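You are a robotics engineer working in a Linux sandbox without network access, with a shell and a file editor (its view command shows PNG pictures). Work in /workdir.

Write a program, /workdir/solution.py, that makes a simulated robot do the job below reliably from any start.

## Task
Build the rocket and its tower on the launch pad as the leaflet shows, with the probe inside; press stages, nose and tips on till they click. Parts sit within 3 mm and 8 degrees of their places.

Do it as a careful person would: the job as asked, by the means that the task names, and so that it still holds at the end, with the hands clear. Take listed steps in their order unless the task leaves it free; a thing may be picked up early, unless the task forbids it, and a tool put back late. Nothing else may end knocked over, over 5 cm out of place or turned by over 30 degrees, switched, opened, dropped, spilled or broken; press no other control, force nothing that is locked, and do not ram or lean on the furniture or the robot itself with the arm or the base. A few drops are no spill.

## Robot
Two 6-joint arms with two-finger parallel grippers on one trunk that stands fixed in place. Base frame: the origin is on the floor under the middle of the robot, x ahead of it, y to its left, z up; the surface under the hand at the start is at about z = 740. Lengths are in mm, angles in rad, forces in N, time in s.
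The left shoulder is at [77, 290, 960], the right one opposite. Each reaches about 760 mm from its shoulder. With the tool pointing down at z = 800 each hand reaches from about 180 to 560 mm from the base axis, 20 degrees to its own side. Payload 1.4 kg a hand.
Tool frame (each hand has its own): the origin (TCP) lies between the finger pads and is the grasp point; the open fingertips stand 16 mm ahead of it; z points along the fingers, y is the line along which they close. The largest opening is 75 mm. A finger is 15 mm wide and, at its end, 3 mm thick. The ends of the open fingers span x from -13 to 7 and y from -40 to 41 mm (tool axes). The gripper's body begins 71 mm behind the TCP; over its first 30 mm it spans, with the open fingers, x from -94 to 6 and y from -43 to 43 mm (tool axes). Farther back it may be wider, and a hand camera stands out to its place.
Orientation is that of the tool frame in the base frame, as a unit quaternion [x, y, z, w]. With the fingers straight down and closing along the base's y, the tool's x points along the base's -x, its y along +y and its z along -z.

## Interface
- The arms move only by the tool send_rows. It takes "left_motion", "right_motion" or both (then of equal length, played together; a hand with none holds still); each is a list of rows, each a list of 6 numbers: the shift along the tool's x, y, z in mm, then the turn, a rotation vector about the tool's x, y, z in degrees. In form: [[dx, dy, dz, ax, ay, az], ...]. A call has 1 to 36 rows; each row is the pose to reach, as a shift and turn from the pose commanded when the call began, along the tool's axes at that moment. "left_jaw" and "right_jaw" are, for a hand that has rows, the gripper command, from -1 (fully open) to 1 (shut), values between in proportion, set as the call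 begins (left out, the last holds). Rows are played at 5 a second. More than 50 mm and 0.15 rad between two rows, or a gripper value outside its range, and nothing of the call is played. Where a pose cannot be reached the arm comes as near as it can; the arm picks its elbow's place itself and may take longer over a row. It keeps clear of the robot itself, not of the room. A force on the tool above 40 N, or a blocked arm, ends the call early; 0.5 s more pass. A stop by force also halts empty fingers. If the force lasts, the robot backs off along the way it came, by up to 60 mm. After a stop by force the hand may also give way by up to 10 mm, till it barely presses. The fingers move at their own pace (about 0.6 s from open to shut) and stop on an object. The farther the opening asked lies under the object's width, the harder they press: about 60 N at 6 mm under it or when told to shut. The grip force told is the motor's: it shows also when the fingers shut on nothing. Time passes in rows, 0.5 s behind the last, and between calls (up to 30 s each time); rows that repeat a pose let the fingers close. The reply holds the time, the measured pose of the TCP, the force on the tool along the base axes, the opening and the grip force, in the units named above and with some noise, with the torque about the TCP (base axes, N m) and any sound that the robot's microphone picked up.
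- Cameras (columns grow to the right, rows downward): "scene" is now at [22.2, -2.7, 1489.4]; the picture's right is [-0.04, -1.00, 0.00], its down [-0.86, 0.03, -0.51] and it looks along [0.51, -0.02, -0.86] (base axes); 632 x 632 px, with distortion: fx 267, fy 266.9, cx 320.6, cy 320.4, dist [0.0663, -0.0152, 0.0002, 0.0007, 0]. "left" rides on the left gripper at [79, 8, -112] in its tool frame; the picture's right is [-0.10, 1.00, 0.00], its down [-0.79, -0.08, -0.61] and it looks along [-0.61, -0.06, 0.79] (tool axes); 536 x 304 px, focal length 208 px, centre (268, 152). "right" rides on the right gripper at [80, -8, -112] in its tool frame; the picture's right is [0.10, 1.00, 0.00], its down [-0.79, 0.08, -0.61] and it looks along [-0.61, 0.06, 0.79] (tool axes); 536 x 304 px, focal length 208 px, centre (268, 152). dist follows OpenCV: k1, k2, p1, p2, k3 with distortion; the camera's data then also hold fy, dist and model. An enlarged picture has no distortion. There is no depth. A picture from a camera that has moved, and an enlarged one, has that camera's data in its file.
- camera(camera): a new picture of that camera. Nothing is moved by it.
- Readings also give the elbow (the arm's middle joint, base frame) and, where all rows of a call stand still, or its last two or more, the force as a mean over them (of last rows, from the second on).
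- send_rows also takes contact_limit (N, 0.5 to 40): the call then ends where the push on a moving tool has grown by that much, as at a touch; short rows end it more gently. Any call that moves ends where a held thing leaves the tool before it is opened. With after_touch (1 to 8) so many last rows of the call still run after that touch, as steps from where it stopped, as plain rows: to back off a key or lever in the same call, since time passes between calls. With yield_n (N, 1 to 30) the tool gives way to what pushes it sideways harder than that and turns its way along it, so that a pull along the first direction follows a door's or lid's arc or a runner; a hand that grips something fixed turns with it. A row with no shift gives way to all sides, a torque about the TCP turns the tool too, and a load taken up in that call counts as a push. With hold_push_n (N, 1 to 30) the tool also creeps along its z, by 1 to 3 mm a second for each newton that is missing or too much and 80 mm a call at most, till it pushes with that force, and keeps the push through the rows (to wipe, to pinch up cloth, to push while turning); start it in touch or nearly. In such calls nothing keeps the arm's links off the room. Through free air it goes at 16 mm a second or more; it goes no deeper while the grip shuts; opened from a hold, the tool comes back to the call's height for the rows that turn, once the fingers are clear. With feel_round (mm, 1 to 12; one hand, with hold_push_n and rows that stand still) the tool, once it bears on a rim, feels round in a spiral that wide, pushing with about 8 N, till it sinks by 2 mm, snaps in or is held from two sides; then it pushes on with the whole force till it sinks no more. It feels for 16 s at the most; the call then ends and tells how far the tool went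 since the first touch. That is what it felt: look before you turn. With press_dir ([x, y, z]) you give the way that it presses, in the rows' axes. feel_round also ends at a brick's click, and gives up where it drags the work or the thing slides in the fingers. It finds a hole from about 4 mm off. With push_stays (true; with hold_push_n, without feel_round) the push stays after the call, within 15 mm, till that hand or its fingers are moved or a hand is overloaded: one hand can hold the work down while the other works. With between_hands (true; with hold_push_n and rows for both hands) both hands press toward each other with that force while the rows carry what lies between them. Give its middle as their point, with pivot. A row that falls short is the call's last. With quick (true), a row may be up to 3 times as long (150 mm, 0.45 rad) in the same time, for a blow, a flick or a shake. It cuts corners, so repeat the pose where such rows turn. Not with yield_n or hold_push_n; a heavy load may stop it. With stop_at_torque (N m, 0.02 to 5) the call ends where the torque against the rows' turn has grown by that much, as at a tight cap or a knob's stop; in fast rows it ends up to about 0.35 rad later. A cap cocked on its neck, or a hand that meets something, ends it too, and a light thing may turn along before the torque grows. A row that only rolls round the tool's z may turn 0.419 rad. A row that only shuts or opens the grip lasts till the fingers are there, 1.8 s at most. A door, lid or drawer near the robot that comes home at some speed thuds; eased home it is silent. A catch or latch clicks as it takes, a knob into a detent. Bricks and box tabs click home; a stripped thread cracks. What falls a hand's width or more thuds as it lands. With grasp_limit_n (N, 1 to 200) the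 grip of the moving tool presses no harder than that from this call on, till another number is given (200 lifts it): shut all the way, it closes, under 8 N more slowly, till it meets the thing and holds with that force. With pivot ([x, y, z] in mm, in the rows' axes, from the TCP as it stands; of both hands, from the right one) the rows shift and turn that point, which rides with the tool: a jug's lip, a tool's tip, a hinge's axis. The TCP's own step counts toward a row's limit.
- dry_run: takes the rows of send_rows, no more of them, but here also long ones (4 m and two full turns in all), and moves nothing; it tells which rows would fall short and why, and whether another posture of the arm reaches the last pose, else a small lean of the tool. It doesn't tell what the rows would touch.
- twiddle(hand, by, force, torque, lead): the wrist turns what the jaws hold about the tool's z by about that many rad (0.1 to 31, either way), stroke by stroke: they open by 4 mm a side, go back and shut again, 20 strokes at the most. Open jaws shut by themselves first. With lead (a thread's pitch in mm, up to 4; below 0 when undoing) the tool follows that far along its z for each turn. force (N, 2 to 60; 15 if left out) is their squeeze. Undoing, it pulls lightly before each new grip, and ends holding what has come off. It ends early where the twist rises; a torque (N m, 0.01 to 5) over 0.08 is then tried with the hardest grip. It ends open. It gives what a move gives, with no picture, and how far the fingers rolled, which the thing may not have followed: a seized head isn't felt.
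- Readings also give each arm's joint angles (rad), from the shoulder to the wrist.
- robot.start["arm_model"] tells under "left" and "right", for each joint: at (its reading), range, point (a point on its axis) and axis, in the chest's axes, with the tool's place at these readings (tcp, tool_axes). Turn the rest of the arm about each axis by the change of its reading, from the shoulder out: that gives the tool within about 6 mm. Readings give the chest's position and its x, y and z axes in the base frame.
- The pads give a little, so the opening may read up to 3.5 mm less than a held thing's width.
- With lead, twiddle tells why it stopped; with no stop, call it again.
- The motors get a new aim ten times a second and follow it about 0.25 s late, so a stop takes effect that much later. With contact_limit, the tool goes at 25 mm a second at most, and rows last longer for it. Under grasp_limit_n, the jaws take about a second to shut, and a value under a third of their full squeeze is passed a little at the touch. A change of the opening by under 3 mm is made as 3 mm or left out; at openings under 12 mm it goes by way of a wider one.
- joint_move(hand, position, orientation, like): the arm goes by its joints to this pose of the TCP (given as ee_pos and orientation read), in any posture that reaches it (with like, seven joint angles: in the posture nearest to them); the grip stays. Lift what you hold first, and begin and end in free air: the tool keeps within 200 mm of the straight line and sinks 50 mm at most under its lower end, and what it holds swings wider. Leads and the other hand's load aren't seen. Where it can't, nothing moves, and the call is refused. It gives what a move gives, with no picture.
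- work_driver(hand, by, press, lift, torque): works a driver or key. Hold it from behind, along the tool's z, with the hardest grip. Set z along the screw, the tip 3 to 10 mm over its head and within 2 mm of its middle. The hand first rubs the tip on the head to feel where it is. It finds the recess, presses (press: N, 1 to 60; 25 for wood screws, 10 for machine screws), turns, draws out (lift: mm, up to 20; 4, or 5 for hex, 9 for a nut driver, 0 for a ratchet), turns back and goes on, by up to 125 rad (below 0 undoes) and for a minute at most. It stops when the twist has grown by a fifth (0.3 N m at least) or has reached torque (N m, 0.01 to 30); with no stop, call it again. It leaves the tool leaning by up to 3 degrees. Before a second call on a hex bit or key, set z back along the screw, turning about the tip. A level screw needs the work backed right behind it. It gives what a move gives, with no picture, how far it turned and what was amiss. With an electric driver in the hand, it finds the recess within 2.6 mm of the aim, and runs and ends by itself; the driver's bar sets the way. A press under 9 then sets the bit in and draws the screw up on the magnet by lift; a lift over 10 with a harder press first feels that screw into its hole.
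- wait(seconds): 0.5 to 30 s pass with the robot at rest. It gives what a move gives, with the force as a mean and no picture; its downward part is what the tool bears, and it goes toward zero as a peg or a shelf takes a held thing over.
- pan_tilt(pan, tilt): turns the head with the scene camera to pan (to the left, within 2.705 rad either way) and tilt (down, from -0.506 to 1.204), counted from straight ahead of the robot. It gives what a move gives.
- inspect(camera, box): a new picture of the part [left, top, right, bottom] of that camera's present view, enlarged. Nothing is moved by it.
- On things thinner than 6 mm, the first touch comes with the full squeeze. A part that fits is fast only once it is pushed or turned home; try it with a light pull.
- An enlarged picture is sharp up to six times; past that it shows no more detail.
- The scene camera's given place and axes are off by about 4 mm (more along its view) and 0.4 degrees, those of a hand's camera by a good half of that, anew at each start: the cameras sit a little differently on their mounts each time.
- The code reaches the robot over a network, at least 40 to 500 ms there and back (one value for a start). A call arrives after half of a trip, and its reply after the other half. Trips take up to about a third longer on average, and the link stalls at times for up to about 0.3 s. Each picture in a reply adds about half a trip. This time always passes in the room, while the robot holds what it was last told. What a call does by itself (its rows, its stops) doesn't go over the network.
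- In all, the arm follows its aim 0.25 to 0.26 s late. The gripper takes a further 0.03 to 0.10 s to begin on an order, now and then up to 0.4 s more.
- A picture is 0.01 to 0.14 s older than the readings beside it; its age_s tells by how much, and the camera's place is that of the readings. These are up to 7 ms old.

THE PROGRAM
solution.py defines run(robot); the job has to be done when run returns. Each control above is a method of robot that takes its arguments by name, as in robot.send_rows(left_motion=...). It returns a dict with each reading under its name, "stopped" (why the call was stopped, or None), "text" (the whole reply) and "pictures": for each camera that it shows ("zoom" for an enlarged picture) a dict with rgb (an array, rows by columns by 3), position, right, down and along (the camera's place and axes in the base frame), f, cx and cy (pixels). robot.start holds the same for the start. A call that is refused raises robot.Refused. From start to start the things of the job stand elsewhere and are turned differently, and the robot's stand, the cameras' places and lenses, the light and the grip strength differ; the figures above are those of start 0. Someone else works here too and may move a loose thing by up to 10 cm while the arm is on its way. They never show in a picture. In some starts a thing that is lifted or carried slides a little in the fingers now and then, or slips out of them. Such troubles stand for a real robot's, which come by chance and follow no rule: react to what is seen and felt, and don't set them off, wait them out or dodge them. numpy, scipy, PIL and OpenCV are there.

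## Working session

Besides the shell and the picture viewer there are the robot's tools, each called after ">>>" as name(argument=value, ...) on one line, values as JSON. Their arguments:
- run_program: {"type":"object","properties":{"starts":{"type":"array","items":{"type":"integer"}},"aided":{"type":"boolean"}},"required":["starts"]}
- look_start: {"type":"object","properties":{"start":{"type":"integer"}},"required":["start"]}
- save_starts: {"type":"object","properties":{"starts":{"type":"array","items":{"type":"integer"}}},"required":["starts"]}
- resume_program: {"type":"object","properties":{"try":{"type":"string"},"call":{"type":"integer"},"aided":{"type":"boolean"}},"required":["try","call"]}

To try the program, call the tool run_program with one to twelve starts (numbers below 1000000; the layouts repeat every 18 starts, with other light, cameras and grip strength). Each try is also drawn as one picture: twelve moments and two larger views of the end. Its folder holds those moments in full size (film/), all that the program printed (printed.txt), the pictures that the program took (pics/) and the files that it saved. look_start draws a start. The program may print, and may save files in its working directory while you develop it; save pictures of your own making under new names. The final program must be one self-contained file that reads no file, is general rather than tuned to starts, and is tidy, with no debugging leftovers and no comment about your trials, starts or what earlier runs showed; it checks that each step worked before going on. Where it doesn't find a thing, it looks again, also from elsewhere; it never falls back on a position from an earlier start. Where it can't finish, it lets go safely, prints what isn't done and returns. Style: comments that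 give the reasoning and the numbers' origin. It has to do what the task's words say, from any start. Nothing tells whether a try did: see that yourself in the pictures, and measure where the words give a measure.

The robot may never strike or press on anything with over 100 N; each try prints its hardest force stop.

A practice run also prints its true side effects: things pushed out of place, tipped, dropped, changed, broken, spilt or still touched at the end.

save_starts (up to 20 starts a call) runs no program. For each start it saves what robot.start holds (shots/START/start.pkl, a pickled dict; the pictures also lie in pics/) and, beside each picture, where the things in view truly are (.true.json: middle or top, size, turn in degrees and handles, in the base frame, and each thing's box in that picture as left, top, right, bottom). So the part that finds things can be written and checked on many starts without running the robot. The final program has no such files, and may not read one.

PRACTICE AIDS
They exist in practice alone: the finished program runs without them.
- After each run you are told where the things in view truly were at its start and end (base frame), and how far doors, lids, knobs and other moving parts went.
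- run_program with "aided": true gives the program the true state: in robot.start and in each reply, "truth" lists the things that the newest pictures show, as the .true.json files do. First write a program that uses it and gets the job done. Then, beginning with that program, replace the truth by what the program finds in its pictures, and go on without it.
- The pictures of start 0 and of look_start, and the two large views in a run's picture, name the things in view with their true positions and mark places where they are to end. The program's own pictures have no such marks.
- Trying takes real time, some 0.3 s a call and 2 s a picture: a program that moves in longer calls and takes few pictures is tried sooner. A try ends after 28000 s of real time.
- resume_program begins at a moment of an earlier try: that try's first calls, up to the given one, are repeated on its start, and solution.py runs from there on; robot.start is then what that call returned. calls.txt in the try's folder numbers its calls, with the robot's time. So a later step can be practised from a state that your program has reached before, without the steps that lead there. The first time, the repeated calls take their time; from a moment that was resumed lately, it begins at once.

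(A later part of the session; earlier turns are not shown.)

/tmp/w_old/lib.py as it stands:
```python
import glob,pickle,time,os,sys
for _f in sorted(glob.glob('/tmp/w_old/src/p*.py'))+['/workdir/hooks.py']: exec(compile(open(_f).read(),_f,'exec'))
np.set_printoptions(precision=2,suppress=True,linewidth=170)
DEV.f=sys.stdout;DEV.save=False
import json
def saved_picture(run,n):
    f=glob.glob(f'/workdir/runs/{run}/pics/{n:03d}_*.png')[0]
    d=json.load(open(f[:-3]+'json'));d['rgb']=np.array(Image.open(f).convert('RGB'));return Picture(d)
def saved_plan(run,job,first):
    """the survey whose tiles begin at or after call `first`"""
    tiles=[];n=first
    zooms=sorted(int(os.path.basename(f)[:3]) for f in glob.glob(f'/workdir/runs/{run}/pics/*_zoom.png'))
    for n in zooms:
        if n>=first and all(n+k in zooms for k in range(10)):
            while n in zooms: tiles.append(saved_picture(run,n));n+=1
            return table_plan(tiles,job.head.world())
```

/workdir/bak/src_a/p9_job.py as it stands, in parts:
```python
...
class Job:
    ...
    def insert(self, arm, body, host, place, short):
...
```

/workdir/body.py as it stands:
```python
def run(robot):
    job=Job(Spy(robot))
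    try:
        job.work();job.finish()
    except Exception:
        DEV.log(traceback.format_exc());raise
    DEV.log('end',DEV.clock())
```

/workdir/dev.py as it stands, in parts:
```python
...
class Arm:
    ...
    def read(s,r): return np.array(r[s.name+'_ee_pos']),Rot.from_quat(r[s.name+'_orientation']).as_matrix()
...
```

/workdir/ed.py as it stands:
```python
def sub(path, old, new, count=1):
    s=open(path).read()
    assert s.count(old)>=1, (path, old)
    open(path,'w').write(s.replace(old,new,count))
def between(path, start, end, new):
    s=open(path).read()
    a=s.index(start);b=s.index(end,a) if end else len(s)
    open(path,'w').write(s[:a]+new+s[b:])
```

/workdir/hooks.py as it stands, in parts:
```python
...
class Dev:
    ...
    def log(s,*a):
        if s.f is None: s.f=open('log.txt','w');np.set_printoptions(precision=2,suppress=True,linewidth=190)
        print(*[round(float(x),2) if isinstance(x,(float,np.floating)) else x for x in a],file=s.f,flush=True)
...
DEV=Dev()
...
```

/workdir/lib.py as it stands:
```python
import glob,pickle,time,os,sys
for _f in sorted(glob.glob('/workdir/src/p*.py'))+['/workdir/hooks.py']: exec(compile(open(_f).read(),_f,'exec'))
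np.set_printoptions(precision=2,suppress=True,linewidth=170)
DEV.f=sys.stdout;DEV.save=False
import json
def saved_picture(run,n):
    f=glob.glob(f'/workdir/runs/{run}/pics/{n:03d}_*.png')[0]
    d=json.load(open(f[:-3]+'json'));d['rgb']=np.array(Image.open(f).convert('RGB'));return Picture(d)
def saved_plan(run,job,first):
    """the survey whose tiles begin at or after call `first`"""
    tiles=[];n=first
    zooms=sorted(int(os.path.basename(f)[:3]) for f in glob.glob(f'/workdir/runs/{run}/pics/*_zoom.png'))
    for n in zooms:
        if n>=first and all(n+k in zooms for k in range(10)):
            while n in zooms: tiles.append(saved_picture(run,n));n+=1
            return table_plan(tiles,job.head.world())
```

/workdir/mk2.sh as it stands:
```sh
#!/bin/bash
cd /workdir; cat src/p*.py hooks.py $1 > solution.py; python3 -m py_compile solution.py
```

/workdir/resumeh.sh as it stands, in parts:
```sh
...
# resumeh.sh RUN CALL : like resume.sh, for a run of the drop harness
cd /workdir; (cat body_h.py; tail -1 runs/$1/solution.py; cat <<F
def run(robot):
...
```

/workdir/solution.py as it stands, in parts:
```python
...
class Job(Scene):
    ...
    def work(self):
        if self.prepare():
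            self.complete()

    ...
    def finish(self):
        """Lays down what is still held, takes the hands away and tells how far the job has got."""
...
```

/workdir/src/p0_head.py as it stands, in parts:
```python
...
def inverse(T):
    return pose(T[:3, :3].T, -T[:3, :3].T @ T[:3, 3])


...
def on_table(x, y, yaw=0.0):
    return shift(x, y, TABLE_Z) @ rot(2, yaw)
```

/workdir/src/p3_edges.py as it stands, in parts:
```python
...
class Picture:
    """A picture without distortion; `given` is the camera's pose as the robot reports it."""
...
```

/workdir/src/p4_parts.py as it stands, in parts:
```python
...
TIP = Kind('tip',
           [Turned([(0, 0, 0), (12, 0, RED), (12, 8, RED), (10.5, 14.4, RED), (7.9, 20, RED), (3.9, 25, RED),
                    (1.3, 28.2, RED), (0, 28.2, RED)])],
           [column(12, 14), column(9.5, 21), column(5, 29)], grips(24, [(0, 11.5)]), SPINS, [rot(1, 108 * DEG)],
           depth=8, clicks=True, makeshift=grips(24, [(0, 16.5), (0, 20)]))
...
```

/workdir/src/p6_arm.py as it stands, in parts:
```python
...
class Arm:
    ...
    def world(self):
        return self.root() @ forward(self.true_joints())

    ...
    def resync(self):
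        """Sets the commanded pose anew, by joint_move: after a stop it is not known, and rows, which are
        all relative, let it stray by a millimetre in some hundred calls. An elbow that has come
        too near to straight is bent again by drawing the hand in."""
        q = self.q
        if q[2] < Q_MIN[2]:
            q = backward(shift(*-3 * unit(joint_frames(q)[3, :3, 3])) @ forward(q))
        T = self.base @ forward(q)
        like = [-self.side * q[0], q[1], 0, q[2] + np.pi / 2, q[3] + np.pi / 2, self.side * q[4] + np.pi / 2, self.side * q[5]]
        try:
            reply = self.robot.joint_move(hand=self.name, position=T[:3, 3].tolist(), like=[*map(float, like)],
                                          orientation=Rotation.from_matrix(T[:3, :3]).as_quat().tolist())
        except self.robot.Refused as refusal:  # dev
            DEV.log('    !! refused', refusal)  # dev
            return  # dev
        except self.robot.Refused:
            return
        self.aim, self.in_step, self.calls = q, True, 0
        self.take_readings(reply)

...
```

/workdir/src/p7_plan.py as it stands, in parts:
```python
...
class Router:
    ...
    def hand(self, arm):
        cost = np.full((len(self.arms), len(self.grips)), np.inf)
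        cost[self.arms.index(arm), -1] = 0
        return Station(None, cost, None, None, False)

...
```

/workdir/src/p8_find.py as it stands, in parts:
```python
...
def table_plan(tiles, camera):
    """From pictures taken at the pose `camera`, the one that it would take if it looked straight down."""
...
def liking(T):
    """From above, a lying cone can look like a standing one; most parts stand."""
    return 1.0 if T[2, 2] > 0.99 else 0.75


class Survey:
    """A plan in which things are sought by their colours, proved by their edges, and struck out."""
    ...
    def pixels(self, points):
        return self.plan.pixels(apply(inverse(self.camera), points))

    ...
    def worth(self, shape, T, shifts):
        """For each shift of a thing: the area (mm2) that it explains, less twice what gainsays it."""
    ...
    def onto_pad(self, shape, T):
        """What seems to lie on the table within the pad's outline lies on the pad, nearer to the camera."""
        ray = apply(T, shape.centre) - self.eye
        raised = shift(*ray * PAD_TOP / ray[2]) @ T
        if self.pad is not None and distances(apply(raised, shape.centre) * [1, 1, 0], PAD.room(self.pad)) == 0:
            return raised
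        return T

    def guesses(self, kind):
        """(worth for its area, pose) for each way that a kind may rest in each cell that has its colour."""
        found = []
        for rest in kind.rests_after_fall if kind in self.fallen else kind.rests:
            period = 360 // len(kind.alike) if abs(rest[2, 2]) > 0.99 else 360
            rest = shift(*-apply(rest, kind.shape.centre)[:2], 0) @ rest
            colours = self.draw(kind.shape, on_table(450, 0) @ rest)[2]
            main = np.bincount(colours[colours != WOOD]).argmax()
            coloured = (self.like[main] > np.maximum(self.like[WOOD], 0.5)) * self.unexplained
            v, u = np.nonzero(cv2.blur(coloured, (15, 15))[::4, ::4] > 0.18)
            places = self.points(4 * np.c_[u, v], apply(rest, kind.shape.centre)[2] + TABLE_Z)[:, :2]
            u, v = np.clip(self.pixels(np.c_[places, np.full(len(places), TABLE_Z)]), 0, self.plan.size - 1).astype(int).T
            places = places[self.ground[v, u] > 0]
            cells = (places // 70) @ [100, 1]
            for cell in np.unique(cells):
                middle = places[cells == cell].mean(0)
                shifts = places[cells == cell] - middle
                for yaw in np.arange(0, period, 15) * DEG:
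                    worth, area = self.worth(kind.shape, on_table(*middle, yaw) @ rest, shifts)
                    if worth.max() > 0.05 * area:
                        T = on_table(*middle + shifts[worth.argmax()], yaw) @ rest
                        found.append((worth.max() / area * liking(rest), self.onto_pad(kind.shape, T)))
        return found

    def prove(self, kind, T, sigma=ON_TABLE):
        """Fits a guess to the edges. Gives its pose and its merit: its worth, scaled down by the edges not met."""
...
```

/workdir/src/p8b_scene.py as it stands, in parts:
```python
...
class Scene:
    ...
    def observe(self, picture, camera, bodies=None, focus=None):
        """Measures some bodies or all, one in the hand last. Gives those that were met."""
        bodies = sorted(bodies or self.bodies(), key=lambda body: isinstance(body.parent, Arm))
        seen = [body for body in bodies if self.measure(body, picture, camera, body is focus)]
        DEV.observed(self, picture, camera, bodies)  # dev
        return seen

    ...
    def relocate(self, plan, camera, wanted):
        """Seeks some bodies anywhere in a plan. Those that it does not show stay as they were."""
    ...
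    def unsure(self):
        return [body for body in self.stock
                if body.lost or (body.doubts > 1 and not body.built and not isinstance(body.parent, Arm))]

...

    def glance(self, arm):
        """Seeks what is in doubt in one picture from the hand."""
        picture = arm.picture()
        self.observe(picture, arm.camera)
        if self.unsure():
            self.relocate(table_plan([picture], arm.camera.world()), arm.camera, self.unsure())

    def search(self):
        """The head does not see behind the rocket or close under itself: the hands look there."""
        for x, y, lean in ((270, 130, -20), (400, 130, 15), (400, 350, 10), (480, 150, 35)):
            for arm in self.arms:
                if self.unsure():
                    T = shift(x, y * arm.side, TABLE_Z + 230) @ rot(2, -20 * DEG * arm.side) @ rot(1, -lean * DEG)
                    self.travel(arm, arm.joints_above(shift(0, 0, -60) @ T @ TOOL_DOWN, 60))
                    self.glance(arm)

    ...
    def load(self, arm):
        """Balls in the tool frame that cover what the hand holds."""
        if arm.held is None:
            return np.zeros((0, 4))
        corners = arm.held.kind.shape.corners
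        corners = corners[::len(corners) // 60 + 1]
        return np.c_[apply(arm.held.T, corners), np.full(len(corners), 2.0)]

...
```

View /workdir/tmp/m.png

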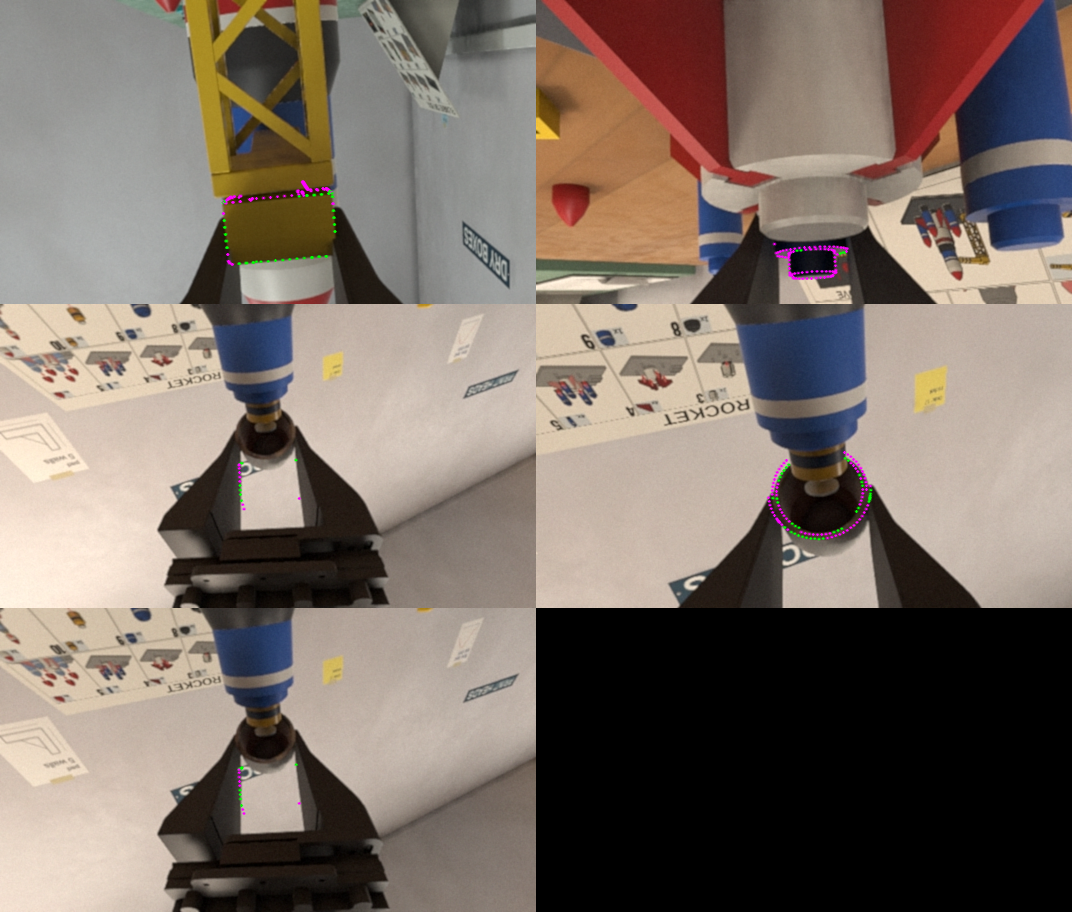

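```bash
cd /workdir; cat > tmp/e.py <<'E'
import sys;sys.path.insert(0,'/workdir')
from ed import *
p='src/p8b_scene.py'
between(p,"    def glance(self, arm):","    def search(self):",'''    def glance(self, arm):
        """Seeks what is in doubt in one picture from the hand. A wrong pose on the table may pass in a
        picture that is not enlarged, so there the other ways to rest are tried in any case."""
        picture, suspect = arm.picture(), [body for body in self.unsure() if body.parent is None]
        self.observe(picture, arm.camera)
        if wanted := list(dict.fromkeys(suspect + self.unsure())):
            self.relocate(table_plan([picture], arm.camera.world()), arm.camera, wanted)

''')
p='src/p6_arm.py'
sub(p,"""        except self.robot.Refused as refusal:  # dev
            DEV.log('    !! refused', refusal)  # dev
            return  # dev
        except self.robot.Refused:
""","""        except self.robot.Refused:
            DEV.log('    !! refused joint_move')  # dev
""")
E
python3 tmp/e.py; cat src/p6_arm.py; cat tmp/t82_old.txt
```

```text
# ---------------------------------------------------------------------------
# An arm: where its tool truly is, and how to bring it somewhere against the joints' friction
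# ---------------------------------------------------------------------------

STIFFNESS = np.array([80, 80, 80, 20, 10, 10.0])            # N m/rad: torque told over the joint's lag
FRICTION = np.array([0.55, 0.5, 1.0, 0.75, 0.72, 0.68]) * DEG   # lead that keeps an unloaded joint moving
FRICTION_PER_LOAD = np.array([0, 0.09, 0, 0.4, 0, 0]) * DEG     # more of it for each N m
STEP_SCATTER = np.array([0.12, 0.25, 0.3, 0.18, 0.1, 0.11]) * DEG   # a joint sticks and slips by this much
GIVE = np.array([0, 0.04, 0.03, 0.45, 0.5, 0]) * DEG        # the link behind a motor sags so much a N m
PLAY = np.array([0.16, 0.04, 0.01, 0.02, 0.06, 0.06]) * DEG     # and trails it by so much when driven
DRIFT = np.array([0.1, 0.06, 0.06, 0.12, 0.1, 0.1]) * DEG   # what these leave unexplained
# An aim that lies 120 to 150 mm beyond the tool for 0.4 s counts as a blocked arm; 70 mm give about 12 N.
SAFE_LEAD, LASTING_LEAD = 100.0, 70.0
JOINT_SETS = np.array(list(itertools.product((0.0, 1.0), repeat=6)))


def friction(q):
    return FRICTION + FRICTION_PER_LOAD * np.abs(gravity_torques(q))


def shortfall(q):
    """As the elbow nears straight, the hand truly stays behind its reading, toward the shoulder. This gives
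    the way (..., 3) and the share of that, which falls to a third with each 11 degrees of bend."""
    places = joint_frames(q)[..., :3, 3]
    bend = np.abs(q[..., 2:3] + np.arctan2(LINKS[2, 0], LINKS[2, 2]))
    return unit(places[..., 1, :] - places[..., 3, :]) * np.exp(-bend / (11 * DEG))


class Setback(Exception):
    """Something is not as expected: the table has to be looked at again before the next try."""


class Mishap(Setback):
    """A setback that says nothing against the way that was chosen."""


class Arm:
    """In the filter it has its shortfall, and four errors a joint: zero, give, play and a drift that fades with travel."""

    def __init__(self, robot, belief, name):
        self.robot, self.belief, self.name = robot, belief, name
        self.side = 1 if name == 'left' else -1
        self.base = shift(60, 300 * self.side, 960)
        self.shoulder = Frame(belief, None, self.base, spread((0.3, 0.7, 0.1), 3.5))
        self.errors = np.array([np.zeros(6), GIVE, PLAY, np.zeros(6)])
        self.short = 8.0
        self.slot = belief.enrol(self, 25)
        belief.reset(self.slot, np.diag(np.r_[10, np.array([1.2, 1.2, 1.2, 2.5, 2.5, 2.5]) * DEG, 0.6 * GIVE,
                                              0.5 * PLAY, DRIFT] ** 2))
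        self.stickiness = np.ones((2, 6))       # a factor on the friction, learnt for each way of turning
        self.in_step, self.calls = True, 0      # is `aim` the commanded pose? for how many calls has it been?
        self.q = self.aim = None
        self.held = self.width = None           # the body in the hand, and the opening that goes with it
        self.sound = self.slipped = False       # is the hold fit to seat it? has it given way?
        self.clicks = 0
        self.take_readings(robot.start)
        self.view = Picture(robot.start['pictures'][name])
        self.mount = inverse(self.base @ forward(self.q)) @ self.view.given
        self.mount_samples = 1
        self.camera = Frame(belief, self, self.mount, spread(0.3, 2.0))
        self.park = np.array([1.2 * self.side, -0.15, 0.15, -0.25, 0, 0])

    # -- where it is --

    def parked(self):
        return np.abs(self.q - self.park).max() < 0.1

    def correct(self, step):
        self.short += step[0]
        self.errors += step[1:].reshape(4, 6)

    def error_terms(self, q, lead):
        return np.array([np.ones(6), gravity_torques(q), -np.clip(lead / (0.25 * DEG), -1, 1), np.ones(6)])

    def true_joints(self):
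        return self.q + (self.errors * self.error_terms(self.q, self.aim - self.q)).sum(0)

    def root(self):
        return self.shoulder.world() @ shift(*self.short * shortfall(self.q))

    def world(self):
        return self.root() @ forward(self.true_joints())

    def world_screws(self):
        return adjoint(self.root()) @ screws(self.true_joints())

    def jacobian(self):
        J = self.shoulder.jacobian()
        J[:, self.slot] = np.c_[np.r_[0, 0, 0, shortfall(self.q)],
                                np.tile(self.world_screws(), 4) * self.error_terms(self.q, self.aim - self.q).ravel()]
        return J

    def joints_for(self, T):
        """The readings at which the tool truly has the poses T; NaN where it cannot."""
        T = inverse(self.shoulder.world()) @ T
        T[..., :3, 3] -= max(self.short, 0) * shortfall(backward(T))
        q = backward(T)
        if q.ndim == 1 and np.isfinite(q).all():
            return q - (self.errors * self.error_terms(q, 0 * q)).sum(0)
        return q - self.errors[0]

    def set_joints(self, q, read_pose):
        """The pose that is read is finer than the joints' three decimals, and refines them."""
        T = self.base @ forward(q)
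        J = adjoint(inverse(T) @ self.base) @ screws(q) / spread(0.05, 0.1)[:, None]
        miss = twist_of(inverse(T) @ read_pose) / spread(0.05, 0.1)
        q = q + np.linalg.solve(J.T @ J + np.eye(6) / (0.05 * DEG) ** 2, J.T @ miss)
        if self.q is None:
            self.aim = q
        else:
            # The first joint crosses its play within half a degree; the rest changes with the posture.
            moved = np.abs(q - self.q)
            keep = np.exp(-moved.max() / (25 * DEG) - moved / (np.array([1, 6, 6, 3, 3, 3]) * DEG))
            drift = slice(self.slot.stop - 6, self.slot.stop)
            self.errors[3] *= keep
            self.belief.P[drift] *= keep[:, None]
            self.belief.P[:, drift] *= keep
            self.belief.P[drift, drift] += np.diag((1 - keep ** 2) * DRIFT ** 2)
            short = self.slot.start
            self.belief.P[short, short] += (1 - keep[2]) * max(6 ** 2 - self.belief.P[short, short], 0)
        self.q = q

    def take_readings(self, reply):
        a = reply[self.name + '_joint angles']
        q = np.array([-self.side * a[0], a[1], a[3] - np.pi / 2, a[4] - np.pi / 2,
                      self.side * (a[5] - np.pi / 2), self.side * a[6]])
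        self.set_joints(q, pose(Rotation.from_quat(reply[self.name + '_orientation']).as_matrix(),
                                reply[self.name + '_ee_pos']))
        self.opening = reply[self.name + '_gripper_width']
        self.listen(reply)

    def listen(self, reply):
        self.clicks += any(line.startswith('heard') and ('snap' in line or 'click' in line)
                           for line in reply['text'].splitlines())
        DEV.reply(self, reply)  # dev

    def loosen(self, angle):
        """Under a push the links give by more than is reckoned with."""
        drift = slice(self.slot.stop - 6, self.slot.stop)
        self.belief.P[drift, drift] += angle ** 2 * np.eye(6)

    def picture(self, box=None):
        """A picture from the hand. Its pose is the freshest reading of the arm."""
        reply = self.robot.inspect(camera=self.name, box=box) if box else self.robot.camera(camera=self.name)
        picture = Picture(reply['pictures']['zoom' if box else self.name])
        self.listen(reply)
        self.mount_samples += 1
        seen = inverse(self.base @ forward(self.q) @ self.mount) @ picture.given
        self.mount = self.mount @ small_pose(twist_of(seen) / self.mount_samples)
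        self.set_joints(self.q, picture.given @ inverse(self.mount))
        return picture

    def own_shapes(self, tool):
        """What the hand's camera sees of the robot."""
        return [(shape, tool @ shift(0, side * self.opening / 2, 0))
                for shape, side in zip(FINGER_SHAPES, (1, -1))] + [(PALM_SHAPE, tool), (CROSSBAR_SHAPE, np.eye(4))]

    # -- moving it --

    def send(self, aims, **options):
        """Plays joint aims as rows, with more rows put in where a step is too long for one. False if it was stopped."""
        path, last = [], self.aim
        for aim in np.clip(aims, Q_MIN - [0, 0, 0.06, 0, 0, 0], Q_MAX):
            step = twist_of(inverse(forward(last)) @ forward(aim))
            n = int(max(np.linalg.norm(step[:3]) / 0.135, np.linalg.norm(step[3:]) / 45) / (3 if 'quick' in options else 1)) + 1
            path += [last + (aim - last) * (k + 1) / n for k in range(n)]
            last = aim
        for k in range(0, len(path), 36):
            rows = [twist_of(T) for T in inverse(forward(self.aim)) @ forward(path[k:k + 36])]
            DEV.extra = (self.name, self.q, self.aim, np.array(path[k:k + 36]))  # dev
            reply = self.robot.send_rows(**{self.name + '_motion': [[*map(float, r[3:]), *map(float, r[:3] / DEG)]
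                                                                    for r in rows]}, **options)
            self.aim, self.calls = path[k:k + 36][-1], self.calls + 1
            self.take_readings(reply)
            if reply['stopped'] or 'out of reach' in reply['text']:
                self.aim, self.in_step = self.q, False
                self.resync()
                if self.held and 'left the tool' in str(reply['stopped']):
                    self.slipped = True
                    raise Mishap(f'the {self.held.kind.name} has slipped out')
                return False
        return True

    def resync(self):
        """Sets the commanded pose anew, by joint_move: after a stop it is not known, and rows, which are
        all relative, let it stray by a millimetre in some hundred calls. An elbow that has come
        too near to straight is bent again by drawing the hand in."""
        q = self.q
        if q[2] < Q_MIN[2]:
            q = backward(shift(*-3 * unit(joint_frames(q)[3, :3, 3])) @ forward(q))
        T = self.base @ forward(q)
        like = [-self.side * q[0], q[1], 0, q[2] + np.pi / 2, q[3] + np.pi / 2, self.side * q[4] + np.pi / 2, self.side * q[5]]
        try:
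            reply = self.robot.joint_move(hand=self.name, position=T[:3, 3].tolist(), like=[*map(float, like)],
                                          orientation=Rotation.from_matrix(T[:3, :3]).as_quat().tolist())
        except self.robot.Refused:
            DEV.log('    !! refused joint_move')  # dev
            return
        self.aim, self.in_step, self.calls = q, True, 0
        self.take_readings(reply)

    def lead(self, q, way):
        """How far the aim has to run ahead of joints that turn this way (+1, -1 or 0)."""
        return way * friction(q) * np.where(way > 0, *self.stickiness)

    def follow(self, waypoints, step, free=True, again=True, **options):
        """Goes through joint waypoints at `step` mm a row (one number, or one a waypoint), speeding up and
        slowing down gently. Where the way is `free`, how short it falls corrects the leads."""
        points = np.vstack([self.q, np.clip(waypoints, Q_MIN, Q_MAX)])
        dense = np.vstack([np.linspace(a, b, 8, endpoint=False) for a, b in itertools.pairwise(points)] + [points[-1]])
        tools = forward(dense)
        strides = np.maximum(np.linalg.norm(np.diff(tools[:, :3, 3], axis=0), axis=1),
                             np.linalg.norm(np.diff(tools[:, :3, :3], axis=0), axis=(1, 2)) * 220) + 1e-9
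        along = np.cumsum(strides) - strides / 2
        limits = np.repeat(np.broadcast_to(step, len(waypoints)), 8) ** 2.0
        limits[[0, -1]] = np.minimum(limits[[0, -1]], [0.4 * limits[0], 16])
        # From row to row the pace changes by 7 mm at most.
        pace = np.sqrt((limits + 14 * np.abs(along - along[:, None])).min(1))
        rows = np.r_[0, np.cumsum(strides / pace)]
        times = np.linspace(0, rows[-1], int(rows[-1]) + 2)[1:]
        path = np.array([np.interp(times, rows, joint) for joint in dense.T]).T
        aims, way, reached = [], np.zeros(6), self.q
        for q, ahead in zip(path, np.vstack([path[1:], path[-1:]])):
            starts = np.abs(ahead - reached) > 0.06 * DEG
            way = np.where(starts, np.sign(ahead - reached), way)
            reached = np.where(starts, q, reached)
            aims.append(q + self.lead(q, way))
        start, goal = self.q, points[-1]
        # At rest the joints are left unloaded, but for the first one: it stays on one side of its play.
        rest = np.zeros(6)
        rest[0] = 0.25 * DEG * (way[0] or np.sign(self.aim[0] - self.q[0]))
        if not self.send(aims + [aims[-1], goal + rest], **options):
            raise Setback(f'the {self.name} arm was stopped on its way')
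        astray = np.linalg.norm(twist_of(inverse(forward(goal)) @ forward(self.q)) / spread(6, 30)) > 1
        if astray and again and self.in_step:
            return self.follow([goal], 8.0, free=False, again=False)     # a stretched arm lags, or swings too far
        if astray or not self.in_step:
            self.in_step = False
            self.resync()
            raise Setback(f'the {self.name} arm did not get where it was sent')
        if free:
            self.learn(way * (np.abs(goal - start) > 0.06 * DEG), start, goal)

    def learn(self, way, start, goal):
        """A joint that fell short needs more lead; one that did not even start, at least 0.2 degrees more."""
        short = np.clip((goal - self.q) * way, -0.5 * DEG, 0.6 * DEG)
        stuck = np.abs(self.q - start) < np.minimum(0.3 * np.abs(goal - start), 0.15 * DEG)
        more = 0.4 * np.where(stuck, np.maximum(short, 0.5 * DEG), short) / friction(goal)
        self.stickiness = np.clip(self.stickiness + more * [way > 0, way < 0], 0.4, 2.5)

    def joints_above(self, T, height):
        """The joints for the highest pose, up to `height` mm over T, that the arm reaches."""
        for h in np.arange(height, -3, -3):
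            q = self.joints_for(shift(0, 0, h) @ T)
            if np.isfinite(q).all() and (q > Q_MIN).all() and (q < Q_MAX).all():
                return q
        raise Setback(f'the {self.name} arm does not reach')

    def line_to(self, T, step=15.0, free=True):
        """Moves the tool straight to a pose, or as far toward it as the arm reaches."""
        start = self.world()
        twist = twist_of(inverse(start) @ T)
        n = int(np.linalg.norm(twist[3:]) / 8) + 1
        path = np.array([self.joints_for(start @ small_pose(twist * (k + 1) / n)) for k in range(n)])
        path = path[((path > Q_MIN - 0.03) & (path < Q_MAX + 0.03)).all(1)]
        if len(path):
            self.follow(path, step, free)

    def miss(self, T, point):
        """The turn and the shift of a point of the tool (base axes) that would bring it to T,
        and what each joint does toward them."""
        now = self.world()
        place = apply(now, point)
        turn = Rotation.from_matrix(T[:3, :3] @ now[:3, :3].T).as_rotvec()
        return np.r_[turn, apply(T, point) - place], adjoint(shift(*-place)) @ self.world_screws()

    def nudge(self, miss, J, weigh):
        """One small correction; True if none is needed. `weigh` takes a miss to multiples of what
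        is allowed. Each joint that moves adds its scatter, so the best set of joints is sought."""
        miss, J = weigh @ miss, weigh @ J
        if miss @ miss < 1:
            return True
        lever = (J * J).sum(0)
        sets = J * JOINT_SETS[:, None]
        steps = np.linalg.solve(sets.transpose(0, 2, 1) @ sets + np.diag(1e-4 * lever + 0.05 / DEG ** 2),
                                (miss @ sets)[..., None])[..., 0]
        cost = ((miss - steps @ J.T) ** 2).sum(1) + 0.5 * JOINT_SETS @ (lever * STEP_SCATTER ** 2)
        step = steps[1 + cost[1:].argmin()]
        self.follow([self.q + np.where(step == 0, 0, np.sign(step) * np.maximum(np.abs(step), 0.1 * DEG))], 15.0)
        return False

    def jaw(self, opening):
        """The option of send_rows that sets an opening (mm; 0 squeezes)."""
        return {self.name + '_jaw': float(np.clip(1 - 2 * opening / FULL_OPENING, -1, 1))}

    def grip(self, opening):
        self.send([self.aim], **self.jaw(opening))

    def push(self, q, force, point, jab=False):
        """Aims so far beyond the joints q that their springs put a pure force (N, base axes) on a point of
        the tool. It comes and goes in small steps, since the joints do not all follow equally fast.
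        An arm that gets blocked after a call's last row has its aim reset without a word, and the rows that
        should ease it would then pull. So no more than LASTING_LEAD is left standing when a call ends."""
        J = adjoint(shift(*-apply(self.world(), point)))[3:] @ self.world_screws()
        lead = J.T @ force / 1000 * (1 / STIFFNESS + GIVE)
        full, run_up, lasting = (q + lead * most / max(np.linalg.norm(J @ lead), most)
                                 for most in (1000, SAFE_LEAD, LASTING_LEAD))

        def ramp(a, b):
            return list(np.linspace(a, b, min(int(np.linalg.norm(J @ (b - a)) / 7) + 2, 15) + 1)[1:])

        if np.allclose(full, lasting):
            return self.send(ramp(self.aim, full) + [full])
        if jab:
            return self.send(ramp(self.aim, run_up) + [run_up] + [full] * 3 + ramp(full, lasting), quick=True)
        return self.send(ramp(self.aim, full) + [full] * 3 + ramp(full, lasting) + [lasting])
```

```bash
cd /workdir; cat > final_head.py <<'E'
"""Builds the toy rocket and its tower on the launch pad, with two soft arms and three cameras.

The seats have about 0.3 mm of play, while the arms are read millimetres and degrees wrong. So nothing is
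done by dead reckoning: every part has a model of its shape, whose edges are fitted to the pictures, and one
Kalman filter keeps the poses of the parts together with the errors of the arms and the cameras.

Each step of the leaflet goes the same way: choose a hand and a grip that suit both the part's place and its
seat (with a put-down or a change of hands between them if need be), check the part from close by, grip it,
line it up over the seat, slide it in, press it till it clicks if it should, let go, and look whether it is
home. Whatever is not as expected raises a Setback; the table is then looked over and the step is tried anew.
"""

E
cat > final_run.py <<'E'

def run(robot):
    job = Job(robot)
    try:
        job.work()
    except Exception as error:      # whatever it was, the hands still have to be emptied and taken away
        print('Stopped:', repr(error))
    job.finish()
E
cat > mkfinal.sh <<'E'
#!/bin/bash
cd /workdir
python3 - <<'P'
import glob,re
parts=[open('final_head.py').read()]+[open(f).read() for f in sorted(glob.glob('src/p*.py'))]+[open('final_run.py').read()]
parts=['\n'.join(l for l in p.split('\n') if not l.endswith('# dev')).strip('\n') for p in parts]
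s=parts[0]+'\n\n'+'\n\n\n'.join(parts[1:])+'\n'
s=re.sub(r'(?<=\n)\n{3,}','\n\n',s)
s=re.sub(r'\n\n\n(?=    )','\n\n',s)
assert 'DEV' not in s
open('solution.py','w').write(s)
P
python3 -m py_compile solution.py; wc solution.py
E
chmod +x mkfinal.sh; ./mkfinal.sh; python3 -m pyflakes solution.py 2>&1 | head; awk 'length>120' solution.py | wc -l; awk 'length>130' solution.py | wc -l; sleep 240; cat tmp/t82_old.txt
```

```text
  2729  18419 144169 solution.py
python3.13: No module named pyflakes
26
4
```

```bash
cd /workdir; cat src/p7_plan.py; cat tmp/t82_old.txt; ps aux | grep t82 | head -3
```

```text
# ---------------------------------------------------------------------------
# Planning: which hand, which grip, and where to put a part down if one grip cannot do it all.
# Everything stands on the table, so a hand that is clear at a pose is clear straight above it too.
# ---------------------------------------------------------------------------

FINGER_GAP = 5.0        # mm of air on each side of a part that the open fingers need at the least
STAND_BACK = 70.0       # mm from a hand-over at which a hand is clear of the other
MOVE_COST = 6.0         # an extra put-down counts as much as a tight and stretched grip
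# Safety margins (mm) grow from the fingertips, whose place is known best, toward the arm.
HAND_MARGINS = np.r_[np.tile(0.8 + 0.04 * (16 - FINGER_BALLS[:, 2]), 2), np.full(len(HAND_BALLS), 5.0)]
BALL_GROUPS = [HAND_MARGINS < 1.4, (HAND_MARGINS >= 1.4) & (HAND_MARGINS < 5), HAND_MARGINS >= 5]


# Columns round the robot's crossbar, mast and arm mounts that it keeps its hands out of, mapped with dry_run.
OWN_FRAME = np.array([(0, 0, 0, 166, 480, 0, 860), (0, 0, 0, 0, 0, 61, 1600)]
                     + [(65, y, 0, 0, 0, 65, 1005) for y in (-300, 300)], float)
FRAME_BALLS = np.r_[HAND_BALLS, [(0, y, z, 10) for y in (-20, 20) for z in (8, -40)]]


def frame_air(arm, q):
    """Air between the robot's frame and the hand as the robot reckons it, less the 10 mm that an aim runs ahead."""
    tools = arm.base @ forward(q)
    centres = FRAME_BALLS[:, :3] @ tools[:, :3, :3].transpose(0, 2, 1) + tools[:, None, :3, 3]
    return (distances(centres, OWN_FRAME) - FRAME_BALLS[:, 3]).min(1) - 10


def clearances(centres, radii, room):
    """Air (n, m) round balls (n, m, 3): over the table and from the columns near them."""
    air = centres[..., 2] - TABLE_Z
    if len(centres):
        low, high = centres.min((0, 1)), centres.max((0, 1))
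        reach = room[:, 3:6].sum(1)[:, None] + radii.max() + 30
        near = room[((room[:, :2] > low[:2] - reach) & (room[:, :2] < high[:2] + reach)).all(1)
                    & (room[:, 6] > (centres[..., 2] - radii).min() - 30)]
        for k in range(0, len(centres), 64):
            air[k:k + 64] = np.minimum(air[k:k + 64], distances(centres[k:k + 64], near))
    return air - radii


def arm_balls(arm, q):
    """Centres (n, m, 3) and radii of the balls that fill an arm and its hand at n joints."""
    tools = arm.shoulder.world() @ forward(q + arm.errors[0])
    centres, radii = zip(hand_balls(tools, arm.opening), link_balls(arm.base, q))
    return np.concatenate(centres, 1), np.concatenate(radii)


def arm_columns(arm, q):
    """Columns that hold an arm at the joints q: the other one may pass beside it or over it."""
    (centres,), radii = arm_balls(arm, q[None])
    return np.c_[centres[:, :2], np.zeros((len(radii), 3)), radii, centres[:, 2] + radii]


def posture_cost(q):
    """Rises toward the joints' ends, where a correction or a push has no room."""
    room = np.minimum(q - Q_MIN, Q_MAX - q) - [0.05, 0.05, 0.03, 0.05, 0.06, 0.08]
    cost = (np.exp(-np.maximum(room, 0) / [0.1, 0.1, 0.22, 0.12, 0.15, 0.1]) * [2, 2, 4, 3, 3, 2]).sum(-1)
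    # The elbow's last 20 degrees add only 8 mm of reach, and there the readings are least true.
    cost += 12 * np.exp(-np.maximum(room[..., 2], 0) / 0.11) + 0.4 * q[..., 4] ** 2
    return np.where((room > 0).all(-1), cost, np.inf)


def strain(q, points):
    """The robot ends a call when a joint lags by about 10 degrees. This passes 1 where a push of
    28 N (a usual click) straight down at `points`, in the arm's frame, would bring one that far."""
    frames = joint_frames(q)
    axes = np.stack([frames[:, k, :3, axis] for k, axis in enumerate(AXES)], 1)
    torques = np.cross(axes, points - frames[:, :6, :3, 3])[..., 2] * 28 / 1000
    return ((torques / STIFFNESS / (10 * DEG)) ** 4).sum(1)


def hand_cost(tools, openings, room):
    centres, radii = hand_balls(tools, openings)
    air = clearances(centres, radii + HAND_MARGINS, room)
    least = np.array([air[:, group].min(1) for group in BALL_GROUPS])
    return np.where((least > 0).all(0), (2.5 * np.exp(-np.maximum(least, 0) / [[2], [3], [8]])).sum(0), np.inf)


class Router:
    """Weighs the ways of handling one part. `grips` are tool poses in its frame; if a hand holds it,
    that hold is the last of them. `troubles` are the (arm, tool pose) at which something has gone wrong."""

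    def __init__(self, arms, kind, troubles=(), held=None):
        self.arms, self.kind, self.troubles = arms, kind, troubles
        self.grips, self.widths, self.sound = kind.grips, kind.widths, kind.sound
        if held is not None:
            # A hold that is there already is not given up for a millimetre less air at its release.
            self.grips = np.r_[self.grips, [inverse(held.T)]]
            self.widths, self.sound = np.r_[self.widths, held.parent.opening - 2], np.r_[self.sound, held.parent.sound]

    def costs(self, T, room, rise, pressed):
        """For the part at T: the cost (arm, grip) of holding it there and up to `rise` mm higher,
        and which of its like turns gives that cost."""
        tools = T @ self.kind.alike[:, None] @ self.grips
        lean = np.arctan2(-tools[..., 2, 0], -tools[..., 2, 2])
        level = np.abs(tools[..., 2, 1])
        # The hand's camera sees a part and what is under it best at a lean of about 25 degrees.
        base = ((lean - 25 * DEG) / (35 * DEG)) ** 2 + 8 * level + 3 * ~self.sound
        possible = (level < 0.7) & (lean > -55 * DEG) & (lean < 101 * DEG)
        openings = np.broadcast_to(self.widths, base.shape)[possible] + 2 * FINGER_GAP
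        tools = tools[possible]
        # The crossbar hides a part that lies close under it from a camera behind the fingers.
        sight = tools[:, None, :3] @ np.array([(60, 0, -84, 1), (40, 0, -56, 1)])[..., None]
        base[possible] += 3 * np.exp(-distances(sight[..., 0], OWN_FRAME[:1]).min(1) / 6)
        costs = np.full((len(self.arms),) + base.shape, np.inf)
        for cost, arm in zip(costs, self.arms):
            q = arm.joints_for(tools)
            with np.errstate(invalid='ignore'):
                c = base[possible] + np.maximum(posture_cost(q),
                                                0.7 * posture_cost(arm.joints_for(shift(0, 0, rise) @ tools)))
                if pressed:
                    c += np.fmin(strain(q, apply(inverse(arm.base), T[:3, 3])), 8)
            for trouble in (T for other, T in self.troubles if other is arm):
                c += 4 * np.exp(-(((tools - trouble)[:, :3] / [0.35, 0.35, 0.35, 30]) ** 2).sum((1, 2)))
            ok = np.isfinite(c)
            if ok.any():
                c[ok] += hand_cost(tools[ok], openings[ok], room)
                ok = np.isfinite(c)
            if ok.any():
                air = np.minimum(clearances(*link_balls(arm.base, q[ok]), room).min(1) - 12, frame_air(arm, q[ok]))
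                c[ok] += np.where(air > 0, 2 * np.exp(-np.maximum(air, 0) / 8), np.inf)
            cost[possible] = c
        return costs.min(1), costs.argmin(1)

    def station(self, T, room, rise=None, shorts=(0.0,), pressed=False):
        rise = rise or 0.5 * self.kind.height + 25
        found = [self.costs(shift(0, 0, short) @ T, room, rise - short, pressed) for short in shorts]
        costs = np.array([cost + short / 8 for (cost, _), short in zip(found, shorts)])
        best = costs.argmin(0)
        return Station(T, costs.min(0), np.choose(best, [turn for _, turn in found]), np.array(shorts)[best], False)

    def seat(self, T, room):
        station = self.station(T, room, self.kind.depth + 10, (0, 6, 12, 18) if self.kind is FIN else (0,), self.kind.clicks)
        return station._replace(cost=np.where(self.sound, station.cost, np.inf), seat=True)

    def hand(self, arm):
        cost = np.full((len(self.arms), len(self.grips)), np.inf)
        cost[self.arms.index(arm), -1] = 0
        return Station(None, cost, None, None, False)

    def between(self, spots, room, lying):
        """Stations at the freest of the spots before each arm and between the arms, at all turns;
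        with the part lying too, if it does so now."""
        air = np.minimum(distances(spots, room), 110)
        air[air < self.kind.shape.radius * 0.5 + 25] = -np.inf
        stations = []
        for y in 3 * (0, 280, -280):
            merit = air - 0.2 * np.linalg.norm(spots[:, :2] - (400, y), axis=1)
            if np.isfinite(merit.max()):
                spot = spots[merit.argmax()]
                air[np.linalg.norm(spots - spot, axis=1) < 100] = -np.inf
                for rest in [np.eye(4)] + lying:
                    stations += [self.station(on_table(*spot[:2], yaw * DEG) @ rest, room)
                                 for yaw in range(0, 360 // len(self.kind.alike) if rest[2, 2] > 0.99 else 360, 15)]
        return [station for station in stations if np.isfinite(station.cost.min())]


# A pose at which a part may be taken or left. For each arm and grip it has a cost, the like turn of the
# part that this needs, and how far short of the pose it is let go where the fingers cannot follow (a fin).
Station = collections.namedtuple('Station', 'T cost turn short seat')


def best_move(start, end):
    cost = start.cost + end.cost
    return cost.min(), np.unravel_index(cost.argmin(), cost.shape)


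def best_detour(start, end, stations):
    """The cost of the cheapest way by one or two of the stations, and the first of them."""
    if not stations:
        return np.inf, None
    costs = np.array([s.cost.ravel() for s in stations])
    onward = (costs + end.cost.ravel()).min(1)
    onward = np.minimum(onward, [((costs + c).min(1) + onward).min() + MOVE_COST for c in costs])
    total = (costs + start.cost.ravel()).min(1) + MOVE_COST + onward
    return total.min(), stations[total.argmin()]


def second_grips(kind, G, opening):
    """The cost of each grip for a second hand, while the first has the grip G and room to open by 15 mm.
    Those count that come from above, and so can stand the part on the table."""
    fit = kind.sound & (kind.grips[:, 2, 2] < -0.49)
    (first,), first_radii = hand_balls(G[None], opening + 15)
    air = np.inf
    for back in (0, 25):
        centres, radii = hand_balls(kind.grips[fit] @ shift(0, 0, -back), kind.widths[fit] + 20)
        air = np.minimum(air, (np.linalg.norm(centres[:, :, None] - first, axis=-1) - radii[:, None] - first_radii).min((1, 2)))
    costs = np.full(len(fit), np.inf)
    costs[fit] = np.where(air > 5, 20 * np.exp(-air / 6), np.inf)
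    return costs


def meeting(giver, taker, G, room, rng):
    """The pose for the part in one hand at which the other best takes it with the grip G; None if there is none.
    Before and after, each hand stands back along its fingers, and has a free way up from there."""
    places = np.c_[rng.uniform((330, -120, TABLE_Z + 130), (480, 120, TABLE_Z + 280), (20000, 3))]
    poses = np.array([pose(R, place) for R, place in zip(Rotation.random(len(places), rng).as_matrix(), places)])
    joints = np.array([[arm.joints_for(poses @ grip @ shift(0, 0, -back)) for back in (0, STAND_BACK)]
                       for arm, grip in ((giver, inverse(giver.held.T)), (taker, G))])
    with np.errstate(invalid='ignore'):
        costs = posture_cost(joints).max(1).sum(0)
    for k in np.argsort(costs)[:np.isfinite(costs).sum()]:
        (give, gone), (take, ready) = joints[:, :, k]
        if all(frame_air(arm, q[None]) > 10 and clearances(*arm_balls(arm, q[None]), room).min() > 30
               and clearances(*arm_balls(arm, q[None]), arm_columns(other, other_q)).min() > 15
               for arm, q, other, other_q in ((taker, ready, giver, give), (giver, gone, taker, take))):
            return poses[k]


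def climb(arm, q):
    """Joints on a way up from q in steps of 20 mm: straight up, and toward the shoulder where the arm is too short."""
    T = forward(q)
    inward, back, way = -unit(T[:2, 3]), 0, [q]
    elbow = np.clip(q[2], Q_MIN[2], -60 * DEG)      # a straighter one gains 6 mm, and follows badly
    for up in range(20, 260, 20):
        while not (higher := backward(shift(*inward * back, up) @ T))[2] > elbow + up / 1000 and back < 300:
            back += 5
        if np.isfinite(higher).all():
            way.append(np.clip(higher, Q_MIN, Q_MAX))
    return np.array(way)


def travel_path(arm, goal, room, load):
    """A way from where the arm is up, across and down to the joints `goal`, and the pace (mm a row)
    that the air along it allows. `load` are balls in the tool frame."""
    widened = room + [0, 0, 0, 0, 0, 80, 0]     # a thing may have been moved since it was last seen

    def survey(q):
        """The air at each of some joints, and a cost for it. A fast tool strays by centimetres."""
        tools = arm.shoulder.world() @ forward(q + arm.errors[0])
        carried = load[:, :3] @ tools[:, :3, :3].transpose(0, 2, 1) + tools[:, None, :3, 3], load[:, 3]
        centres, radii = zip(arm_balls(arm, q), carried)
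        centres, radii = np.concatenate(centres, 1), np.concatenate(radii)
        air = np.minimum(clearances(centres, radii, room).min(1), frame_air(arm, q) + 10)
        unsafe = clearances(centres[:, ::4], radii[::4], widened).min(1) < 10
        return air, np.maximum(35 - air, 0) ** 2 / 15 + 200 * (air < 3) + 4 * unsafe

    def across(a, b):
        return np.linspace(a, b, int(np.abs(b - a) @ [500, 500, 400, 250, 180, 130] / 25) + 3)[1:-1]

    def effort(a, b):
        return np.abs(b - a) @ [30, 30, 30, 12, 9, 6]

    def climbing(way):
        """Going straight up or down is safe however little air there is."""
        places = forward(way)[:, :2, 3]
        return np.cumsum(2 + np.clip(np.linalg.norm(places - places[0], axis=1) / 10, 0.05, 1) * survey(way)[1])

    ups, downs = climb(arm, arm.q), climb(arm, goal)
    leave, arrive = climbing(ups), climbing(downs)
    best = np.inf, None
    for bound, i, j in sorted((leave[i] + arrive[j] + effort(a, b), i, j)
                              for i, a in enumerate(ups) for j, b in enumerate(downs) if i % 2 == j % 2 == 0):
        if bound < best[0]:
            middle = np.vstack([ups[i], across(ups[i], downs[j]), downs[j]])
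            total = bound + survey(middle)[1].sum()
            if total < best[0]:
                best = total, np.vstack([ups[1:i], middle, downs[:j][::-1]])
    DEV.log('    travel', len(best[1]), survey(best[1])[0].round()[::2].astype(int))  # dev
    return best[1], np.clip(0.8 * survey(best[1])[0], 8, 45)
```

```bash
cd /workdir; while pgrep -f t82_old.py >/dev/null && [ $SECONDS -lt 560 ]; do sleep 5; done; cat tmp/t82_old.txt
```

```text
(no output)
```

```bash
cd /workdir; while pgrep -f "python3.13 tmp/t82_old.py" >/dev/null && [ $SECONDS -lt 200 ]; do sleep 5; done; cat tmp/t82_old.txt; ps aux | grep t82 | cut -c1-100
```

```text
agent     4460  0.0  0.0   4320  2624 ?        S    05:38   0:00 grep t82
```

```bash
cd /workdir; for i in $(seq 110); do [ -s tmp/t82_old.txt ] && break; sleep 5; done; cat tmp/t82_old.txt
```

```text
58
('runs/036_start59', [('tip', array([ 347., -240.,  754.]), np.float64(-0.31))], np.float64(0.7809461716573012), np.float64(0.9452365429143252), np.float64(0.9798675145391381))
('runs/044_start95', [('tip', array([ 403., -248.,  754.]), np.float64(-0.31))], np.float64(0.69929689928944), np.float64(0.92482422482236), np.float64(0.9597526859028429))
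min [0.7  0.91 0.8 ] mean [0.98 0.99 0.92]
```

```bash
cd /workdir; (OMP_NUM_THREADS=1 OPENCV_FOR_THREADS_NUM=1 nohup python3 tmp/t82.py > tmp/t82_new.txt 2>&1 &) ; sleep 575; cat tmp/t82_new.txt
```

```text
(no output)
```

```bash
cd /workdir; for i in $(seq 110); do [ -s tmp/t82_new.txt ] && break; sleep 5; done; cat tmp/t82_new.txt
```

```text
58
('runs/036_start59', [('tip', array([ 347., -240.,  754.]), np.float64(-0.31))], np.float64(0.6960336555332749), np.float64(0.9240084138833187), np.float64(0.9798680936346816))
('runs/044_start95', [('tip', array([ 403., -249.,  754.]), np.float64(-0.31))], np.float64(0.6297616162561764), np.float64(0.9074404040640441), np.float64(0.9597527784164542))
min [0.63 0.91 0.79] mean [0.98 0.99 0.92]
```

```bash
cd /workdir; cat > tmp/t84.py <<'E'
import sys;sys.path.insert(0,'/workdir')
from lib import *
ims=[]
for run,at in (('runs/044_start95',(408,-252)),('runs/036_start59',(352,-244))):
    tiles=[Picture(t) for t in pickle.load(open(f'{run}/tiles.pkl','rb'))]
    cam=tiles[0].given@inverse(tiles[0].turn)
    plan=table_plan(tiles,cam)
    s=Survey(plan,np.random.default_rng(0),None,set())
    g=[x for x in sorted(s.guesses(TIP),key=lambda g:-g[0]) if np.linalg.norm(x[1][:2,3]-at)<30]
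    print(run)
    for w,T in g[:4]+[x for x in g if x[1][2,2]>.99][:2]:
        m,T1=s.prove(TIP,T);print('  ',round(w,2),T[:3,3].round(),round(T[2,2],2),'->',round(m),T1[:3,3].round(),np.round(s.last,2))
    u,v=s.pixels(np.array([[*at,750.]]))[0].astype(int)
    ims.append(cv2.resize(plan.rgb[v-40:v+40,u-40:u+40].clip(0,255).astype('u1'),None,fx=5,fy=5,interpolation=cv2.INTER_CUBIC))
Image.fromarray(np.hstack(ims)).save('tmp/m.png')
E
OMP_NUM_THREADS=1 python3 tmp/t84.py
```

```text
runs/044_start95
   0.52 [ 403. -250.  754.] -0.31 -> 155 [ 403. -249.  754.] [0.8  0.62]
   0.49 [ 417. -253.  754.] -0.31 -> 0 [ 418. -252.  754.] [0.64 0.39]
   0.48 [ 408. -263.  754.] -0.31 -> 0 [ 408. -262.  754.] [0.62 0.35]
   0.47 [ 418. -249.  754.] -0.31 -> 0 [ 418. -249.  754.] [0.61 0.36]
runs/036_start59
   0.62 [ 348. -240.  754.] -0.31 -> 187 [ 347. -240.  754.] [0.79 0.7 ]
   0.58 [ 346. -238.  754.] -0.31 -> 89 [ 347. -238.  754.] [0.69 0.51]
   0.56 [ 344. -242.  754.] -0.31 -> 173 [ 345. -243.  754.] [0.84 0.65]
   0.54 [ 345. -248.  754.] -0.31 -> 80 [ 345. -247.  754.] [0.64 0.5 ]
   0.19 [ 347. -244.  740.] 1.0 -> 546 [ 353. -247.  740.] [0.92 1.  ]
```

```bash
cd /workdir; cat > tmp/e.py <<'E'
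import sys;sys.path.insert(0,'/workdir')
from ed import *
p='src/p8_find.py'
sub(p,"""                    if worth.max() > 0.05 * area:
                        T = on_table(*middle + shifts[worth.argmax()], yaw) @ rest
                        found.append((worth.max() / area * liking(rest), self.onto_pad(kind.shape, T)))
""","""                    while worth.max() > 0.05 * area:       # a cell may hold two small parts
                        best = shifts[worth.argmax()]
                        T = on_table(*middle + best, yaw) @ rest
                        found.append((worth.max() / area * liking(rest), self.onto_pad(kind.shape, T)))
                        worth[np.linalg.norm(shifts - best, axis=1) < 2 * kind.shape.radius] = -np.inf
""")
E
python3 tmp/e.py; OMP_NUM_THREADS=1 python3 tmp/t84.py; ./mk2.sh body.py
```

```text
runs/044_start95
   0.73 [ 410. -252.  740.] 1.0 -> 580 [ 412. -252.  740.] [0.92 1.  ]
   0.52 [ 405. -246.  754.] -0.31 -> 214 [ 403. -247.  754.] [0.86 0.71]
   0.52 [ 406. -245.  754.] -0.31 -> 106 [ 406. -245.  754.] [0.7  0.55]
   0.52 [ 403. -250.  754.] -0.31 -> 174 [ 403. -248.  754.] [0.82 0.65]
   0.73 [ 410. -252.  740.] 1.0 -> 580 [ 412. -252.  740.] [0.92 1.  ]
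runs/036_start59
   0.87 [ 355. -248.  740.] 1.0 -> 576 [ 354. -247.  740.] [0.97 1.  ]
   0.62 [ 345. -242.  754.] -0.31 -> 234 [ 346. -242.  754.] [0.85 0.75]
   0.62 [ 348. -240.  754.] -0.31 -> 187 [ 347. -240.  754.] [0.79 0.7 ]
   0.58 [ 346. -238.  754.] -0.31 -> 89 [ 347. -238.  754.] [0.69 0.51]
   0.87 [ 355. -248.  740.] 1.0 -> 576 [ 354. -247.  740.] [0.97 1.  ]
   0.19 [ 347. -244.  740.] 1.0 -> 559 [ 354. -247.  740.] [0.93 1.  ]
```

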